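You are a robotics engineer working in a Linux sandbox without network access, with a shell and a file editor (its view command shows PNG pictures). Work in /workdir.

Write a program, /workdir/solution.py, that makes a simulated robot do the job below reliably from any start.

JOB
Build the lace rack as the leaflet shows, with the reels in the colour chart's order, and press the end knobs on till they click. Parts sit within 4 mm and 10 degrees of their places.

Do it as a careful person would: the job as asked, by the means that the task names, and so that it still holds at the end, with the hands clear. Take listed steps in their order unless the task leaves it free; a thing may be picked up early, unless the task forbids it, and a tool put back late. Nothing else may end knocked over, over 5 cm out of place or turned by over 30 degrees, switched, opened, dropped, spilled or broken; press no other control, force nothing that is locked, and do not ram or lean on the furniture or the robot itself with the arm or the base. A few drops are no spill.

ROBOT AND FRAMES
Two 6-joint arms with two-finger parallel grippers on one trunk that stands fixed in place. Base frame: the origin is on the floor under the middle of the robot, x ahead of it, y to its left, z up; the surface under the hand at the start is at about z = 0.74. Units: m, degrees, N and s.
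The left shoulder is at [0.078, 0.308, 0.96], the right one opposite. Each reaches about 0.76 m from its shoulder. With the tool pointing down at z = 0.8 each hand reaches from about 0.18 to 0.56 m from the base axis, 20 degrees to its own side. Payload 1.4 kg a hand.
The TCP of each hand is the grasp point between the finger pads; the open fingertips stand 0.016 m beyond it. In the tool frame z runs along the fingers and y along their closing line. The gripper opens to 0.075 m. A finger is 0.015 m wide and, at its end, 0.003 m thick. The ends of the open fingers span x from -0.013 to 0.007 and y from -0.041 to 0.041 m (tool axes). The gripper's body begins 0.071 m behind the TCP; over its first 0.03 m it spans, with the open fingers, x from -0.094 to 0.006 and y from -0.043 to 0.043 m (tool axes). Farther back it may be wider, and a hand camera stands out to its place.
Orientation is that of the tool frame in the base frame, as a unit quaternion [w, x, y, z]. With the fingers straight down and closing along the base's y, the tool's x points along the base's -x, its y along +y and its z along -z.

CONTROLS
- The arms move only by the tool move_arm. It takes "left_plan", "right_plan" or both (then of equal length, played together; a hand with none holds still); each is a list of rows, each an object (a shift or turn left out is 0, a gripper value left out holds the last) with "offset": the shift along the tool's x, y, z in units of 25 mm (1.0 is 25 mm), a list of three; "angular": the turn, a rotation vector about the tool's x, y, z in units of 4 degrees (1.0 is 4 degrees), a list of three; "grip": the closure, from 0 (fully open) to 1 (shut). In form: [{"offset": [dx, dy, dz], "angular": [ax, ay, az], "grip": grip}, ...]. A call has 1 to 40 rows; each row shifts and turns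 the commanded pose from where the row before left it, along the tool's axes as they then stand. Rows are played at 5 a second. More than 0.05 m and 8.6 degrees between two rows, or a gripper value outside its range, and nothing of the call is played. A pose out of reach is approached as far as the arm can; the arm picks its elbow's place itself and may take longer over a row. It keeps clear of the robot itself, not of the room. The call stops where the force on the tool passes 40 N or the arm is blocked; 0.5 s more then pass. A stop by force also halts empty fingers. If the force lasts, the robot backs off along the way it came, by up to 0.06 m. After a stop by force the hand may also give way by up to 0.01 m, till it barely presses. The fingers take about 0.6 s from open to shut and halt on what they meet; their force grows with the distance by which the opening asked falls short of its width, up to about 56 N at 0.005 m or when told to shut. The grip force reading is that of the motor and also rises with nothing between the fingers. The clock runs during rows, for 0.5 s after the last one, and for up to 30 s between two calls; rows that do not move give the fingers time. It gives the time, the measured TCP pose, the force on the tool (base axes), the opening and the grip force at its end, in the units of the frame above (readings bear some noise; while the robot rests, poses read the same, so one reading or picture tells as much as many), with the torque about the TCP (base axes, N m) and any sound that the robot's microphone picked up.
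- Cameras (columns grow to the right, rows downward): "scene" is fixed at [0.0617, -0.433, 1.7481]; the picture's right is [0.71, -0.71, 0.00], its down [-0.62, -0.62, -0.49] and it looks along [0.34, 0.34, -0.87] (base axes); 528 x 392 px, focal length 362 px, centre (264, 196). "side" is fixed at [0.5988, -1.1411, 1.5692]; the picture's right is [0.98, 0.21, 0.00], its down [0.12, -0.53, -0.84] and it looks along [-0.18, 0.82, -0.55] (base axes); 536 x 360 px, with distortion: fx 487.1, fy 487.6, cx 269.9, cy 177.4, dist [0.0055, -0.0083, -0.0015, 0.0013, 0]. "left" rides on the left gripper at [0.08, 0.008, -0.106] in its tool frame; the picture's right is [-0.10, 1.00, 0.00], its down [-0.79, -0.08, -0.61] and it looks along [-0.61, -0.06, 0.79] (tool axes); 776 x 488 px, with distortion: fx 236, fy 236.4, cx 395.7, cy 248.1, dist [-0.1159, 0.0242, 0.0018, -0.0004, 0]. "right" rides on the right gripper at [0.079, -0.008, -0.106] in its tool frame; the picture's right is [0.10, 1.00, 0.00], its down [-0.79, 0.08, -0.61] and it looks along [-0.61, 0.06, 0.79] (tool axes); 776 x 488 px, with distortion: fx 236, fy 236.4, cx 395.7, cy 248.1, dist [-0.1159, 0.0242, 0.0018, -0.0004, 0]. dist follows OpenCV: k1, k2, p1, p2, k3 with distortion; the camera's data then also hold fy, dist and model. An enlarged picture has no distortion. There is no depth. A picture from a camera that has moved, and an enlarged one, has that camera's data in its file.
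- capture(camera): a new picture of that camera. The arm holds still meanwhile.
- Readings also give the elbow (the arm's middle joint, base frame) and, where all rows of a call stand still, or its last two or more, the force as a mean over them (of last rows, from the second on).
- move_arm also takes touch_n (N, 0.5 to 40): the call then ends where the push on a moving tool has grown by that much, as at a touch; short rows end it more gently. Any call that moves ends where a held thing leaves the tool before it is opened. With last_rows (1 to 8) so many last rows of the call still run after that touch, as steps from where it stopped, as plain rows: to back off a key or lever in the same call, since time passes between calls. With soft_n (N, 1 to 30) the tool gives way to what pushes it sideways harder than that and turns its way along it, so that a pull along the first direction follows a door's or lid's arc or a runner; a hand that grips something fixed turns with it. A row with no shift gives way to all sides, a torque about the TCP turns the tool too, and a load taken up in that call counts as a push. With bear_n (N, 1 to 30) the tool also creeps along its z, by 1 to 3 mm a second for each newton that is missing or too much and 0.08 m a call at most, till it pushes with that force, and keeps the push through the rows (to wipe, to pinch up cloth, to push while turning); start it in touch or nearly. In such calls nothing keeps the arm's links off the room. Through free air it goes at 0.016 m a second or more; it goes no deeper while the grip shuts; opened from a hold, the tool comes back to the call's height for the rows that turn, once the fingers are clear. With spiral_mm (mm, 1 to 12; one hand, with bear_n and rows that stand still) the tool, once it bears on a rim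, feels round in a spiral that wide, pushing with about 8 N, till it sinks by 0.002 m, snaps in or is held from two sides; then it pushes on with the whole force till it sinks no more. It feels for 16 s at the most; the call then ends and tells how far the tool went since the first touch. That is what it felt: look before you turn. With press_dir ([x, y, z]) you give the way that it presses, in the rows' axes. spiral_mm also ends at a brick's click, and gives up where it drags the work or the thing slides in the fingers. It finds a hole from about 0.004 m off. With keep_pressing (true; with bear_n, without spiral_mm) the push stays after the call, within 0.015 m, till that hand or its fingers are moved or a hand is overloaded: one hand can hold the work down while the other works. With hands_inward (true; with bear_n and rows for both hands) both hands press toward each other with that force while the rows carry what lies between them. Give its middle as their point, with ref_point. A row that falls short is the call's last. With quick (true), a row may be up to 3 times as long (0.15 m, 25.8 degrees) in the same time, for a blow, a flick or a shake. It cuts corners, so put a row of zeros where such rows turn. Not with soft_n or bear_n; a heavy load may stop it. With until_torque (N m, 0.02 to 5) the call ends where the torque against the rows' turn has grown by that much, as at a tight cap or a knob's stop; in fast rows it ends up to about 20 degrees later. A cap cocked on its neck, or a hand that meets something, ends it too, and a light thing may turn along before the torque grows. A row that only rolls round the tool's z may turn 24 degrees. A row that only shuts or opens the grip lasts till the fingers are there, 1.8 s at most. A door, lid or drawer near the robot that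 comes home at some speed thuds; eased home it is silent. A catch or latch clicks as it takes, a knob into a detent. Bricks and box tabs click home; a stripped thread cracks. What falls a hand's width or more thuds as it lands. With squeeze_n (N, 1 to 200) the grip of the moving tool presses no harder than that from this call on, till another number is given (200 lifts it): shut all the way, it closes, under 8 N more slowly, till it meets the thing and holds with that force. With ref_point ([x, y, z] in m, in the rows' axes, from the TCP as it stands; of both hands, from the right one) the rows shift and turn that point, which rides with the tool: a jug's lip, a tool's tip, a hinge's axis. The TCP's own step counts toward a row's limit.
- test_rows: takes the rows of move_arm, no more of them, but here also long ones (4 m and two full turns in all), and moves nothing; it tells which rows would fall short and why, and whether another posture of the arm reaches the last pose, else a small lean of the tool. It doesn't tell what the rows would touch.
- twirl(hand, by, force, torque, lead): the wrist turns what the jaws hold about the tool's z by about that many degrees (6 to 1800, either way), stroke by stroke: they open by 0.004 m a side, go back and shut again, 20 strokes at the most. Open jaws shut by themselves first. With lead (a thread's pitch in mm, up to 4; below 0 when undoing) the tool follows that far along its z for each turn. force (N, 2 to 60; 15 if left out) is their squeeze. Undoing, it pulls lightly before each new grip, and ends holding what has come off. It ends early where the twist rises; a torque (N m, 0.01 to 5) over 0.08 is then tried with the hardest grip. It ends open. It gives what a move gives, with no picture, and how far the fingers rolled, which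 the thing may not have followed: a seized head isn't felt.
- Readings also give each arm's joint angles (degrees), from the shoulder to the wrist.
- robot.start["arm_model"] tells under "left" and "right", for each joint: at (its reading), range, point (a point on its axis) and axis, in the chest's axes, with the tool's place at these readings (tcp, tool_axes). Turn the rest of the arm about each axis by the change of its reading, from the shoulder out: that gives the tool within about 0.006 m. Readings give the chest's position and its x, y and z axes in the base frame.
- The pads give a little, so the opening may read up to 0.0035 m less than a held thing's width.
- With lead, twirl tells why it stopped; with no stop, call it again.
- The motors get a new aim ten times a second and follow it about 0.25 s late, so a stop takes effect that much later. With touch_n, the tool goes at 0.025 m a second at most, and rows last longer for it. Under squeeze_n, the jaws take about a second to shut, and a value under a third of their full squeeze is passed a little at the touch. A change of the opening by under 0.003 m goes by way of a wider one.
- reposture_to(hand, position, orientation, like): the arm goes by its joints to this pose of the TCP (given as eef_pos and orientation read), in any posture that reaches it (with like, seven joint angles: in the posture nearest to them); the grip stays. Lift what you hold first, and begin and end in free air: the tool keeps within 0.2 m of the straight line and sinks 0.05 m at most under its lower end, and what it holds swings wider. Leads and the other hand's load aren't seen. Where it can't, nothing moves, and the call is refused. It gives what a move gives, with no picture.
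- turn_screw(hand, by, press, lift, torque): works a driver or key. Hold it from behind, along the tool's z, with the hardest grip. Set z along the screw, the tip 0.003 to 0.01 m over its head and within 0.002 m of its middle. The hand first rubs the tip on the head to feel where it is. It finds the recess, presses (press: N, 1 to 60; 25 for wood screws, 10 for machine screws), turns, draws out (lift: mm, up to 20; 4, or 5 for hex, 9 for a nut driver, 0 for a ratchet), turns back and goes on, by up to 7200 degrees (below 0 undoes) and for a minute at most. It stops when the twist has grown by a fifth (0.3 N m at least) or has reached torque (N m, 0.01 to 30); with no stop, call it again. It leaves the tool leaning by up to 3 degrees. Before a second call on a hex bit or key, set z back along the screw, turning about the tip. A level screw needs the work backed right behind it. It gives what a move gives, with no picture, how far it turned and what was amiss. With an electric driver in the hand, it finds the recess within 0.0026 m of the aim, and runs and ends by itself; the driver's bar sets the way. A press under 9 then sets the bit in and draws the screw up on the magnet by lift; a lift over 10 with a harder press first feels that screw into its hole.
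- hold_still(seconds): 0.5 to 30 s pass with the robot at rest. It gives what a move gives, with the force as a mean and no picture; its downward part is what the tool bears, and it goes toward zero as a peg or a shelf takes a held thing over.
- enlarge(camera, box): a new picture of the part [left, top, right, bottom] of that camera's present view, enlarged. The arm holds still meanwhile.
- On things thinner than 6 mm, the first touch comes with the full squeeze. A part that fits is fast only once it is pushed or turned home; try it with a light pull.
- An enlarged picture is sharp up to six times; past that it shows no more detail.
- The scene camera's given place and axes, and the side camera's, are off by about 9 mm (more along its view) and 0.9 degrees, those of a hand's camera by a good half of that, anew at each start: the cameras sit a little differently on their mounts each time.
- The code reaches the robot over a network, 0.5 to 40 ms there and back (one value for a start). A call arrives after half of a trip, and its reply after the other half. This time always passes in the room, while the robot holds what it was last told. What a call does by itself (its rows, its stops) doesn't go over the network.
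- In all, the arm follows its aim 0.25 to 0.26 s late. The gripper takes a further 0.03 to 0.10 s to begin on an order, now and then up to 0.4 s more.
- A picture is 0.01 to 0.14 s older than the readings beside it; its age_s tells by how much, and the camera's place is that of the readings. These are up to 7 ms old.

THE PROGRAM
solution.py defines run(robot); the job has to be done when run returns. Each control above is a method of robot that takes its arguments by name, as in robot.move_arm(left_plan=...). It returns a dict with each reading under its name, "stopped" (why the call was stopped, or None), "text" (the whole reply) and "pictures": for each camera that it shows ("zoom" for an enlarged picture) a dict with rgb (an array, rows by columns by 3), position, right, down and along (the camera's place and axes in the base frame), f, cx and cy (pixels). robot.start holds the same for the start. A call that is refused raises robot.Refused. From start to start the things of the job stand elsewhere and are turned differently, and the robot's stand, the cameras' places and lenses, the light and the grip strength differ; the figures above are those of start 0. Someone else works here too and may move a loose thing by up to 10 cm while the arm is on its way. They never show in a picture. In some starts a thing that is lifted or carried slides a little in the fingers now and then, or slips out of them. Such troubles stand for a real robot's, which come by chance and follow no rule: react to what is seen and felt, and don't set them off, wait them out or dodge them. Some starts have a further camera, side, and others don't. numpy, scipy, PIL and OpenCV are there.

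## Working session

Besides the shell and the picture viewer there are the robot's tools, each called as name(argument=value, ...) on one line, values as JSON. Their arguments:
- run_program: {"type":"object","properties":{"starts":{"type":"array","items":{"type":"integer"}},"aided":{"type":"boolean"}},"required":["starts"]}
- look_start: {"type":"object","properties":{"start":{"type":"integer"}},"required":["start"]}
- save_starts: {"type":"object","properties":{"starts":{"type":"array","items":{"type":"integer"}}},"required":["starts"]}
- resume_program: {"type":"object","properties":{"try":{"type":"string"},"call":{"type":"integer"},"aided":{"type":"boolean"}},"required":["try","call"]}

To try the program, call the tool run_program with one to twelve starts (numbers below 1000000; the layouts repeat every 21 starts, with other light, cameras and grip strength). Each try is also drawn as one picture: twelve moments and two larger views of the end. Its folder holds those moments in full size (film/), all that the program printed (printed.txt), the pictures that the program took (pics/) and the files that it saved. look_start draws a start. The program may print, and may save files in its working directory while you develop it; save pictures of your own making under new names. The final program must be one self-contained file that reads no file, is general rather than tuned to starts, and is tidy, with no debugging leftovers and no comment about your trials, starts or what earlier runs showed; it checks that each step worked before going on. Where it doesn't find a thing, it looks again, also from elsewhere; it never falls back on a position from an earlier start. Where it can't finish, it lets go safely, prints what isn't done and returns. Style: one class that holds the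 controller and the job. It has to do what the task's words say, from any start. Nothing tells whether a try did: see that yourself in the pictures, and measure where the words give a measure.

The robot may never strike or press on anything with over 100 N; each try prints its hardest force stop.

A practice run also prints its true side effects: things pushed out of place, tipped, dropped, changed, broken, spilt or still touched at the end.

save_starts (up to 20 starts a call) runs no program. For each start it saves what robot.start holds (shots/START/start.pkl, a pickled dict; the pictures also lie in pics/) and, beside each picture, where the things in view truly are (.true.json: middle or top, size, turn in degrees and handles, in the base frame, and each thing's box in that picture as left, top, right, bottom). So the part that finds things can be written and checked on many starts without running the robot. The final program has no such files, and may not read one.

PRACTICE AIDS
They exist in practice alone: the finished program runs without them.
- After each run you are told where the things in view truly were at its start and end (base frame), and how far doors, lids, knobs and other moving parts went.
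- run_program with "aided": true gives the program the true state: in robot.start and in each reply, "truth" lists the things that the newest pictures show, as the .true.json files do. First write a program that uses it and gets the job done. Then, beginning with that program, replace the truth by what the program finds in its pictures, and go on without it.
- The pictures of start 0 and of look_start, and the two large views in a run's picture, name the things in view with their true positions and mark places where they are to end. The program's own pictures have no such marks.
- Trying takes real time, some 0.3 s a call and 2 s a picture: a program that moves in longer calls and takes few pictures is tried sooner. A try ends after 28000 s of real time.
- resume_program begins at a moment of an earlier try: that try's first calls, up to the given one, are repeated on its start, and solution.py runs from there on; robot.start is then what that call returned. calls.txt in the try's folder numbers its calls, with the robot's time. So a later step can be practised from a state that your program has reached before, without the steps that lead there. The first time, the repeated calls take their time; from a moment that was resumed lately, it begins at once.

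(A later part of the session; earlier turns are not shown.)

View /workdir/pics/m3.png

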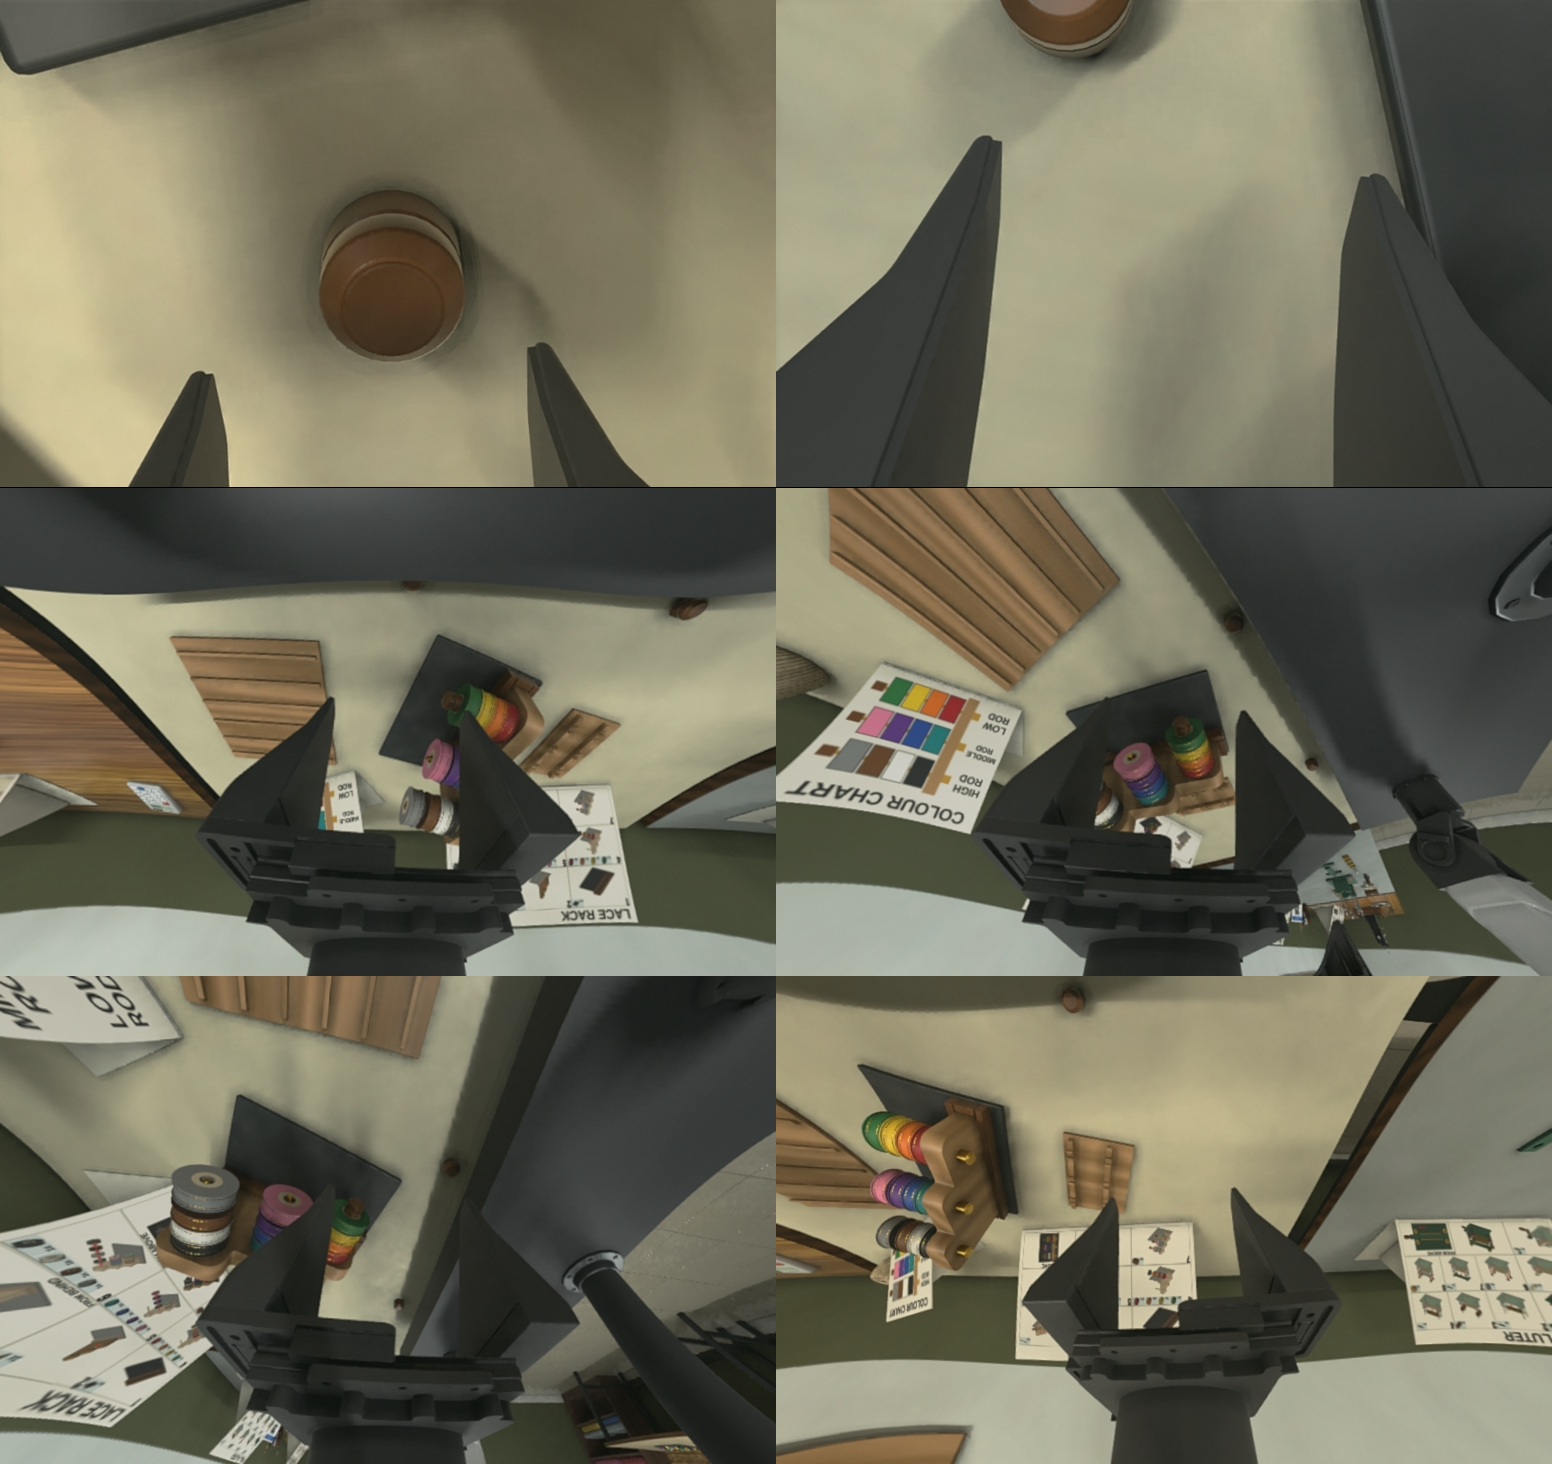

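```bash
cd /workdir/dev; ls; wc -l src/*; cat f5.py; cat dbg.py
```

```text
__pycache__
a.py
a1.py
a2.py
a3.py
a4.py
a5.py
a6.py
build.py
cal.py
cal2.py
cal3.py
cam.py
cand.py
d1.py
d2.py
d3.py
d4.py
d5.py
d6.py
d7.py
d8.py
dbg.py
e1.py
e2.py
ed.py
edge.py
f1.py
f2.py
f3.py
f4.py
f5.py
fall.py
faults.txt
final.py
job.py
job_prev.py
k1.py
kfaults.txt
kin.py
kin2.py
last.py
lastr.py
lib0.py
lib1.py
m1.py
m10.py
m11.py
m12.py
m13.py
m14.py
m15.py
m16.py
m17.py
m18.py
m19.py
m2.py
m3.py
m4.py
m5.py
m6.py
m7.py
m8.py
m9.py
mock.py
mods.py
mont.py
p1.py
p2.py
p3.py
p4.py
p5.py
p6.py
r1.py
r2.py
r3.py
rch.py
rch2.py
seq.py
solution_025_dev.py
solution_030_final.py
src
src_021
src_022
src_023
src_024
src_025
src_030
src_039
src_old
sv.py
sv2.py
sv3.py
sv4.py
t1.py
t2.py
tr.sh
v1.py
z1.py
z2.py
z3.py
z4.py
z5.py
   669 src/10_geom.py
   264 src/20_belief.py
   153 src/30_motion.py
   295 src/40_find.py
   674 src/50_job.py
  2055 total
from dbg import *
import re,sys
class O(LaceRack):
    def note(s,*w):
        if w[0]=='  candidate': s.c.append(w)
for st in sys.argv[1:]:
    run='038_start'+st; lines=open('/workdir/runs/%s/trace.txt'%run).read().split('STEP the first knob',1)[1].split('\n')
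    pics=set(); prev=False; done=0; lastcall=None
    for l in lines:
        m=re.match(r' *(\d+) +(\d+) +pic (\d+) \w+ (?:z\S+ )?(\w+ knob)',l)
        if m:
            if m[2]!=lastcall: pics=set()
            lastcall=m[2]; pics.add(int(m[3]))
        c='candidate' in l
        if c and not prev and pics:
            k=re.search(r'(\w+ knob)',l)[1]; s,_,_=restore(run,max(pics),O); s.c=[]
            views=[restore(run,n)[1] for n in sorted(pics)]
            ok=s.find([k],views,upset=True)
            print(st,l[:9],sorted(pics),'old',' '.join(l.split()[5:9]),'| new',ok,(s.where(k)[:3,3]/MM).round() if ok else '', ' '.join('%.2f(%d,%d)'%(w[2],*w[3][:2]) for w in s.c[:3]),flush=True)
            done+=1
            if done>7: break
        prev=c or (prev and 'pic' in l and False)
"""dev wrapper: logs every picture with the filter's state, prints to trace.txt"""
import pickle, copy, time, os, traceback
from job import *
np.set_printoptions(suppress=True, precision=1, linewidth=170)
def mmdeg(v): return np.r_[v[:3]/MM, v[3:]/DEG]
class Spy:
    def __init__(s, r): s.r=r; s.start=r.start; s.Refused=r.Refused; s.last=r.start; s.truth=r.start.get('truth'); s.t=0; s.n=0
    def __getattr__(s, k):
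        f=getattr(s.r,k)
        def g(**a):
            out=f(**a); s.n+=1; s.last=out; s.t=out.get('t',s.t)
            if out.get('truth'): s.truth=out['truth']
            if k not in('capture','enlarge'):
                ex=[l for l in out['text'].split('\n') if not l.startswith(('left_','right_','chest','t:','truth')) and 'joints allow' not in l]
                if ex: s.owner.say('  >>',ex)
            return out
        return g
class Dbg(LaceRack):
    def __init__(s, robot):
        spy=Spy(robot); spy.owner=s; s.log=open('trace.txt','a'); s.npic=0; os.makedirs('v',exist_ok=True); super().__init__(spy)
    def say(s,*a): print('%5.0f %3d'%(s.robot.t,s.robot.n),*a,file=s.log,flush=True)
    def snap(s): return copy.deepcopy({k:v for k,v in s.__dict__.items() if k not in('robot','log')})
    def picture(s,hand,*a,**k):
        v=super().picture(hand,*a,**k); s.npic+=1; v.n=s.npic; d=s.snap()
        for arm in d['arms'].values(): arm.lens.rgb=np.zeros((488,776,0),np.uint8); arm.lens.blurred={}
        pickle.dump((d,v,s.robot.truth),open('v/%03d.pkl'%s.npic,'wb')); return v
    def match(s,view,name):
        T=s.where(name,(view.hand,'camera')); f=super().match(view,name)
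        if f: s.say('   pic',getattr(view,'n',0),view.hand,'z%.1f'%(view.fx/236),name,'n',f.count,'sup %.2f sur %.1f'%(f.support,f.surprise),"fat %.2f"%f.debug[4],mmdeg(gap(T,f.pose)))
        else: s.say('   pic',getattr(view,'n',0),view.hand,name,'not in view')
        return f
    def true(s,name):
        key={'base':'base','upright':'upright'}.get(name,'rod' if name in RODS else 'reel' if name in REELS else 'knob')
        T=s.where(name); c=apply(T,np.array({'base':[0,0,.017],'upright':[0,0,.084]}.get(name,[0,0,0.])))
        ts=sorted([t for t in s.robot.truth or [] if key in t['name']],key=lambda t:norm(t['centre']-c))
        if ts: s.say('   truth',name,(np.array(ts[0]['centre'])/MM),'yaw',ts[0]['yaw'],'tilt',ts[0].get('tilt'),'| belief-truth',(c-ts[0]['centre'])/MM,'yaw %.1f'%heading(T))
        return ts[0] if ts else None
def restore(run,n,cls=LaceRack):
    import glob
    d,v,tr=pickle.load(open(glob.glob('/workdir/runs/%s/v/%03d.pkl'%(run,n))[0],'rb')); s=cls.__new__(cls); s.edge=0.23; s.planned=TABLE_TOP[:0]; s.hints=[]; s.fallen={}; s.__dict__.update(d); [a.__dict__.setdefault("blocked",[]) for a in s.arms.values()]; return s,v,tr
def overlay(v,fits):
    im=v.rgb.copy()
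    for f in fits:
        if f:
            for p,g in zip(*f.debug[:2]): cv2.circle(im,(int(p[0]*8),int(p[1]*8)),9,(0,255,0) if g>0.3 else (255,0,0),-1,cv2.LINE_AA,3)
    return im
def show(ims,cols=2,scale=1,name='m'):
    import mont; mont.mont(ims,'/workdir/pics/%s.png'%name,cols,scale)
import json, glob
def truth_of(start):
    th={}
    for f in glob.glob(f'/workdir/shots/{start%21}/**/*.true.json',recursive=True):
        d=json.load(open(f)); d=d if isinstance(d,list) else d.get('things',d)
        for t in d: th[(t['name'],tuple(np.round(t['centre'],2)))]=t
    g=lambda n:[t for (k,_),t in th.items() if n in k]; out={}
    for n in('base','upright'): t=g(n)[0]; out[n]=pose([*t['centre'][:2],TABLE])@spin(Z,t['yaw'])
    for n,t in zip(RODS,sorted(g('rod'),key=lambda t:t['centre'][0])): out[n]=pose(t['centre'])@spin(Z,(t['yaw']+90)%180-180)
    C=np.array([t['centre'] for t in g('reel')]); D=C[:,None]-C; m=(np.abs(norm(D,axis=2)-0.055)<0.004)&(D[...,1]>0); a=unit(D[m].mean(0)); u=np.cross(a,Z)
    A_,U=C@a,C@u; grid=[['black','yellow','teal','green'],['blue','brown','purple','pink'],['grey','red','white','orange']]
    i=np.round((U-U.min())/0.09); j=np.round((A_.max()-A_)/0.055); o=(C-i[:,None]*0.09*u+j[:,None]*0.055*a).mean(0)
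    for i in range(3):
        for j in range(4): out[grid[i][j]]=pose(o+i*0.09*u-j*0.055*a)@spin(Z,np.arctan2(a[1],a[0])/DEG)
    return out
class Off(Dbg):
    def say(s,*a):
        if s.verbose: print(*a)
    verbose=True
    def goto(s,run,n):
        d,v,_=restore(run,n)
        for h in SIDE: s.take_joints(h,d.arms[h].joints); s.arms[h].width=d.arms[h].width
        return v
def _note(s,*w): s.say(*[mmdeg(x) if isinstance(x,np.ndarray) and x.shape==(6,) else ('%.4f'%x if isinstance(x,float) else x) for x in w])
Dbg.note=_note
def _save(s,tag):
    d=s.snap(); pickle.dump((d,s.robot.n),open('ck_%s.pkl'%tag,'wb')); s.say('CHECKPOINT',tag,'call',s.robot.n); print('ck',tag,s.robot.n)
Dbg.save=_save
def load(robot,run,tag,cls=None):
    cls=cls or Dbg; s=cls.__new__(cls); d,n=pickle.load(open('/workdir/runs/%s/ck_%s.pkl'%(run,tag),'rb')); s.__dict__.update(d)
    s.robot=Spy(robot); s.robot.owner=s; s.robot.n=n; s.log=open('trace.txt','a'); os.makedirs('v',exist_ok=True); return s
def cheat_survey(s,start):
    T=truth_of(start)
    for h in SIDE: s.park(h)
    for n in T: s.put(n,None,T[n],spread((1,1,0.3),(0.1,0.1,0.5)) if n in('base','upright') else spread(1,(0.1,0.5,1.5)))
    for h,k in SIDE.items():
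        zs=[]; ws=[]
        for p,yaw,t in(([0.30,0.06*k,1.0],-10*k,10),([0.33,0.18*k,1.0],45*k,20),([0.29,0.40*k,1.01],5*k,10)):
            s.travel(h,downward(p,yaw,t)); v=s.picture(h)
            for n in('base','upright'): s.measure(v,n,0.6)
            zs.append(s.picture(h,apply(s.where(h),finger_shape(OPEN).edges[:,:3]),border=25))
        zs[-1].rgb=np.max([z.rgb for z in zs],0); s.measure(zs[-1],h)
        s.park(h)
```

```bash
cd /workdir/dev; cat src/40_find.py
```

```text
    # ------------------------------------------------------------ finding

    def sweep(self, hand, aside=0):
        """Pictures of the hand's side of the table. The first time, the fingers show how the camera sits."""
        arm, side, views, fingers = self.arms[hand], SIDE[hand], [], []
        self.grip(hand, OPEN)
        window = self.window(hand, apply(self.where(hand), finger_shape(OPEN).edges[:, :3]), 25)
        for x, y, yaw, tilt in ((0.29, 0.4, 5, 10), (0.43, 0.34, 65, 5), (0.3, 0.06, -10, 10), (0.41, 0.17, -65, 5)):
            self.travel(hand, downward((x, (y + 0.1 * aside) * side, 1.01), (yaw - 25 * aside) * side, tilt))
            views.append(self.picture(hand))
            if arm.table is None:
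                fingers.append(self.picture(hand, window))
        if arm.table is None:
            fingers[-1].rgb = np.max([view.rgb for view in fingers], 0)
            self.measure(fingers[-1], hand)
            points = lattice(np.arange(250, 560, 10), np.arange(-500, 600, 10), [TABLE / MM])
            seen = np.vstack([self.tints_at(view, points) for view in views])
            arm.table = np.median(seen[seen[:, 2] > np.percentile(seen[:, 2], 60)], 0)
        self.park(hand)
        return views

    def watch(self, hand, point, yaw, tilt, away):
        """Points a hand's camera at a point from this far away, leaning more if the arm is too short."""
        camera = self.arms[hand].mount[:3, 3] + away * spin(Y, -18)[:3, 2]
        tools = [downward(point, yaw, tilt + more) @ pose(-camera) for more in (0, 6, 12, 18)]
        solids = np.vstack([self.obstacles([self.arms[hand].held]), self.hand_solids(OTHER[hand])]) - [0, 0, 0, 10 * MM]
        points = self.skin(hand)
        self.travel(hand, max(tools, key=lambda tool: min(self.ease(hand, tool, points, solids), 1)))

    def look_round(self, place):
        """Pictures of a place on the table from three sides."""
        hand, views = 'left' if place[1] > 0.03 else 'right', []
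        self.grip(hand, OPEN)
        out = np.array(place[:2]) - (0.06, 0.3 * SIDE[hand])
        tilt = max(np.interp(place[0], (0.2, 0.32), (-25, 5)), np.interp(norm(out), (0.33, 0.45), (-25, 5)))
        for turn in np.interp(norm(out), (0.52, 0.63), (50, 20)) * np.array([-1, 0, 1]):
            self.watch(hand, (place[0], place[1], TABLE), np.arctan2(out[1], out[0]) / DEG + turn, tilt, 0.36)
            views.append(self.picture(hand))
        self.park(hand)
        return views

    def camera_of(self, view):
        return self.tool_at(view.hand, view.joints) @ self.where((view.hand, 'camera'), view.hand)

    def tints_at(self, view, points):
        pixels = np.rint(project(view, apply(inv(self.camera_of(view)), points))).astype(int)
        return tints(view.rgb[pixels[:, 1], pixels[:, 0]][pixels[:, 0] > 0])

    @contextmanager
    def back_at(self, view):
        """Takes the estimate of an arm back to the moment of a picture."""
        arm = self.arms[view.hand]
        joints, width, arm.width = arm.joints, arm.width, view.width
        self.take_joints(view.hand, view.joints)
        yield
        self.take_joints(view.hand, joints)
        arm.width = width

    def prepare(self, view, blanked):
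        """Gives a picture its colours, and blanks the fingers, these parts and the walls of the base's slot."""
        view.camera, view.tints = self.camera_of(view), tints(view.rgb) - self.arms[view.hand].table
        fingers = finger_shape(view.width).skin
        fingers = fingers[fingers[:, 0] < 10 * MM]
        bodies = [apply(self.where(view.hand, (view.hand, 'camera')), half) for half in
                  (fingers[fingers[:, 1] > 0], fingers[fingers[:, 1] < 0], fingers[fingers[:, 2] < -0.05])]
        bodies += [apply(inv(view.camera) @ self.where(name), SHAPES[name].edges[:, :3]) for name in blanked]
        if 'base' in self.known:
            walls = SLOT * X + lattice((-28, 28), (-127, 127), (12, 36))
            bodies.append(apply(inv(view.camera) @ self.where('base'), walls))
        free = np.ones(view.rgb.shape[:2], np.uint8)
        for body in bodies:
            pixels = project(view, body)
            if (pixels[:, 0] > 0).sum() > 2:
                cv2.fillConvexPoly(free, cv2.convexHull(pixels[pixels[:, 0] > 0].astype(np.int32)), 0)
        view.free = free > 0

    def lying(self, name, spot, rest):
        """The pose of a part that rests at a spot: on the table, or after a fall on the base's plate beneath it."""
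        on_plate = name in self.fallen and room_round_base(spot_of(self.where('base')), np.array([spot])) < 0
        return pose(on_plate * PLATE * Z) @ on_table(spot) @ rest

    def try_spot(self, name, frame, first, views, keep=False):
        """How well a part's edges fit two pictures near this pose. Only with keep are the fits taken."""
        saved = self.state.copy(), self.cover.copy(), dict(self.parent), dict(self.local), set(self.known)
        level, supports = pose(frame[:3, 3]), []
        self.put(name, None, frame, spread((7, 7, 3 if name in REELS + RODS else 0.5), (0.2, 0.2, 5)), level)
        if name in self.fallen:
            self.loosen(name, spread((0, 0, 5), 8), level)
        for view in sorted(views, key=lambda view: (view is not first, norm(view.camera[:3, 3] - frame[:3, 3]))):
            with self.back_at(view):
                fit = self.match(view, name)
                if view is first:
                    self.loosen(name, spread((40, 40, 0), (0, 0, 8)), level)
                if fit and fit.count > len(SHAPES[name].edges) / 8:
                    supports.append(fit.support)
                    if fit.support > 0.45:
                        self.accept(fit)
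            if len(supports) == 2:
                break
        fitted = self.where(name)
        if not keep:
            self.state, self.cover, self.parent, self.local, self.known = saved
        return np.mean((supports + [0.45, 0.45])[:2]), fitted

    def head_shows_at_tip(self, name, frame, views):
        """Where the broad brass of a head shows, if at the wrong end of a rod or the rod tray at this pose."""
        best = 0.42, None
        for x in np.arange(-90, 91, 5):
            for middle in CRADLES.get(name, [0]):
                points = apply(frame, middle + lattice(x + np.arange(-7, 8, 2), np.arange(-12, 13, 2), [0]))
                seen = np.vstack([self.tints_at(view, points) - self.arms[view.hand].table for view in views])
                share = np.sum(seen[:, 1] < (TINTS['brass'][1] + TINTS['oak'][1]) / 2) / max(len(seen), len(points))
                best = max(best, (share, x * MM if x > 20 else None), key=lambda each: each[0])
        return best[1]

    def take_spot(self, name, frame, first, views):
        """Notes that a part lies near this pose, or end for end where the pictures show that."""
        frame = self.try_spot(name, frame, first, views, True)[1]
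        head = name in RODS + ['rod tray'] and self.head_shows_at_tip(name, frame, views)
        if head:
            pivot = apply(frame, np.mean(CRADLES.get(name, [0]), 0) + (head - ROD_HALF + HEAD / 2) / 2 * X)
            self.try_spot(name, pose(pivot) @ spin(Z, 180) @ pose(-pivot) @ frame, first, views, True)

    def find(self, names, views, upset=False):
        """Searches pictures for parts of one kind, which may have been upset. Tells whether all were found.

        Places that look only a little like such a part are kept as hints. A part that has slipped from the fingers
        may lean on something, or be back where it was taken from.
        """
        name, missing, seen, ranked = names[0], list(names), [], []
        enough = 1.85 if name in {*KNOBS, *REELS, *self.fallen} else 1.55
        self.known, self.hints = self.known - set(names), []
        beneath = {'deck', 'base', *CRADLES} if name in {*REELS, *RODS, *self.fallen} else {'deck'}
        if name in KNOBS:
            beneath -= set(CRADLES)
        for view in views:
            self.prepare(view, self.known - beneath)
            if name in self.fallen:
                seen.append((0.7, self.fallen[name], view))
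            for way, rest in enumerate(rests(name, name in self.fallen)[:None if upset else 1]):
                seen += [(score - 0.2 * way * (name in KNOBS and name not in self.fallen),
                          self.lying(name, spot, rest), view)
                         for score, spot in likely_spots(name, rest, view, 2 + 2 * len(names), self.rng) if score > 0.2]
        seen.sort(key=lambda each: -each[0])
        for score, frame, view in seen[:(24 if name in self.fallen else 12) * len(names)]:
            support, fitted = self.try_spot(name, frame, view, views)
            ranked.append((score + 2 * support, fitted, frame, view))
        for merit, fitted, frame, view in sorted(ranked, key=lambda each: -each[0]):
            self.note('  candidate', name, merit, spot_of(fitted) * [1000, 1000, 1 / DEG])
            points = apply(fitted, SHAPES[name].skin) + 4 * MM * Z
            far = min(norm(fitted[:2, 3] - (0.06, 0.3 * side)) for side in (1, -1)) > 0.64
            if far or np.percentile(distance(points, self.solids(beneath)), 20) < 3 * MM:
                continue
            if missing and merit > enough:
                self.take_spot(missing.pop(0), frame, view, views)
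            elif merit > enough - 0.4:
                self.hints.append(fitted[:3, 3])
        return not missing

    def colour_of(self, frame, views):
        """The colour of the lace on a reel at this pose, from the two nearest pictures that show it."""
        seen = []
        for view in sorted(views, key=lambda view: norm(self.camera_of(view)[:3, 3] - frame[:3, 3])):
            eye = apply(inv(frame), self.camera_of(view)[:3, 3])
            lace = hoops((-2.5, 0, 2.5), 27.6, 36)
            points = apply(frame, lace[(unit(eye - lace) * lace * (Y + Z)).sum(1) > 0.4 * 27.6 * MM])
            points = points[points[:, 2] > frame[2, 3] + 10 * MM]
            fingers = moved(finger_shape(view.width).solids, self.tool_at(view.hand, view.joints)) - [0, 0, 0, 4 * MM]
            points = points[~hidden(points, self.camera_of(view)[:3, 3], fingers)]
            seen.append(self.tints_at(view, points) - self.arms[view.hand].table)
        seen = [some for some in seen if len(some) > 8][:2]
        return np.median(np.vstack(seen), 0) if seen else None

    def unlikeness(self, frame, views):
        """How unlike each of the chart's colours a reel at this pose is; all the same where it does not show."""
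        colour = self.colour_of(frame, views)
        if colour is None:
            return np.zeros(len(REELS))
        return norm((colour - [TINTS[reel] for reel in REELS]) * [1, 1, 0.4], axis=1)

    def check_colour(self, view, reel):
        """Makes sure that the reel in a close picture has the colour that is wanted, and else notes which it is."""
        unlike = self.unlikeness(self.where(reel), [view])
        other = REELS[np.argmin(unlike)]
        if unlike[REELS.index(reel)] > unlike.min() + 0.1:
            self.note('WRONG COLOUR', unlike * 100)
            if self.parent[other] in RODS:
                self.lose(reel)
            places = [(self.parent[each], self.where(each, self.parent[each])) for each in (other, reel)]
            for each, place in zip((reel, other), places):
                self.put(each, *place, spread((2, 1, 1), (0.1, 1, 2)))
            raise Trouble('the reel that seemed %s is %s' % (reel, other))

    def has_finish(self, view, name):
        """Whether a picture shows a part's own colour where the middle of the part should show."""
        points = apply(self.where(name), 0.6 * SHAPES[name].skin)
        points = points[~hidden(apply(inv(self.camera_of(view)), points), np.zeros(3), self.in_front(view, [name]))]
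        alike = likeness(self.tints_at(view, points) - self.arms[view.hand].table, FINISH[name])
        self.note('  finish', name, len(alike), float(np.mean(alike)) if len(alike) else 0)
        return len(alike) > 5 and np.mean(alike) > 0.35

    def fill_trays(self, views):
        """Tells the reels in their tray apart, and notes the rods in theirs."""
        tray = self.where('reel tray')
        unlike = np.array([self.unlikeness(tray @ pose(cradle), views) for cradle in CRADLES['reel tray']])
        for slot, reel in zip(*linear_sum_assignment(unlike)):
            self.put(REELS[reel], 'reel tray', pose(CRADLES['reel tray'][slot]), spread((2, 1, 1), (0.1, 1, 2)))
            self.note('  reel', REELS[reel], unlike[slot, reel], np.sort(unlike[slot])[:2] * 100)
        for rod, cradle in zip(RODS, CRADLES['rod tray']):
            self.put(rod, 'rod tray', pose(cradle), spread((2, 1.5, 1), (0.1, 0.5, 1.5)))

    def find_edge(self, views):
        """The x at which the table begins in front of the robot."""
        xs, shares = np.arange(160, 340, 5), []
        for x in xs:
            line = lattice([x], np.arange(-300, 400, 10), [TABLE / MM])
            seen = np.vstack([self.tints_at(view, line) - self.arms[view.hand].table for view in views])
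            shares.append(np.mean((norm(seen[:, :2], axis=1) < 0.05) & (np.abs(seen[:, 2]) < 0.35)))
        return xs[np.argmax(np.array(shares) >= 0.85 * max(shares))] * MM

    def survey(self):
        """Finds the large parts, the robot's own deck, the trays and those knobs that can be seen."""
        for hand in SIDE:
            self.park(hand)
        views = {hand: self.sweep(hand) for hand in SIDE}
        if not self.find(['base'], views['left'][2:]):
            self.search('base')
        for view in views['right'][::-1] + views['left'][:2]:
            with self.back_at(view):
                self.measure(view, 'base', 0.6)
        for view in views['left'][3], views['right'][3], views['left'][2], views['right'][2]:
            with self.back_at(view):
                fit = self.match(view, 'deck')
                if fit and fit.support > 0.5 and fit.surprise < 3:
                    self.accept(fit)
        self.note('deck', apply(self.where('deck'), np.array([0.161, 0, 0.858])) / MM)
        self.edge = self.find_edge(views['left'] + views['right'])
        self.note('edge', self.edge)
        for name, hand in (('upright', 'left'), ('reel tray', 'right'), ('rod tray', 'left')):
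            if not self.find([name], views[hand]):
                views[hand] = self.search(name)
        self.fill_trays(views['left'] + views['right'])
        self.find(KNOBS, views['left'] + views['right'][2:])
        for knob in KNOBS:
            with suppress(Trouble):
                if knob not in self.known:
                    self.search(knob)

    def search(self, name):
        """Seeks a part round its last place, then over the whole table. Returns the pictures that show it."""
        self.clear_hands()
        seen = []
        if name in self.parent:
            views = self.look_round(self.where(name)[:3, 3])
            tray = self.parent[name]
            if tray in CRADLES and self.follow_tray(tray, views):
                self.known.add(name)
                return views
            if self.find([name], views, upset=True):
                return views
        for aside in (0, 1):
            for hand in sorted(SIDE, reverse='reel' in name or name in REELS):
                views = self.sweep(hand, aside)
                if self.find([name], views, upset=True):
                    return views
                for hint in self.hints[:6]:
                    if all(norm(hint - place) > 0.04 for place in seen):
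                        seen.append(hint)
                        views = self.look_round(hint)
                        if self.find([name], views, upset=True):
                            return views
        raise Trouble('the %s is nowhere to be seen' % name)

    def follow_tray(self, tray, views):
        """Finds a tray again, and tells whether it has been moved with what lies in it."""
        before, known = self.where(tray), set(self.known)
        self.known -= {name for name in known if self.parent[name] == tray}
        found = self.find([tray], views)
        self.known = known
        if found and tray == 'reel tray' and self.where(tray)[:3, 0] @ before[:3, 0] < 0:
            self.put(tray, None, self.where(tray) @ spin(Z, 180), spread((4, 4, 0.5), (0.2, 0.2, 2)))
        return found and norm(gap(before, self.where(tray)) * [1, 1, 1, 0, 0, 0.1]) > 12 * MM

    def check_lie(self, view, name):
        """Makes sure, from a close picture, that a part does not lie in another way than it seemed."""
        view.camera = self.camera_of(view)
        others = [self.lying(name, (*self.where(name)[:2, 3], yaw * DEG), rest)
                  for rest in rests(name, name in self.fallen) for yaw in range(0, 360, 20)]
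        tried = [self.try_spot(name, frame, view, [view]) for frame in [self.where(name), *others]]
        support, fitted = max(tried, key=lambda each: each[0])
        self.note('  lies', tried[0][0], support)
        if support > max(tried[0][0] + 0.04, 0.52):
            self.put(name, None, fitted, spread((3, 3, 1), (0.2, 0.2, 2)), pose(fitted[:3, 3]))
            raise Trouble('the %s lies otherwise than it seemed' % name)
```

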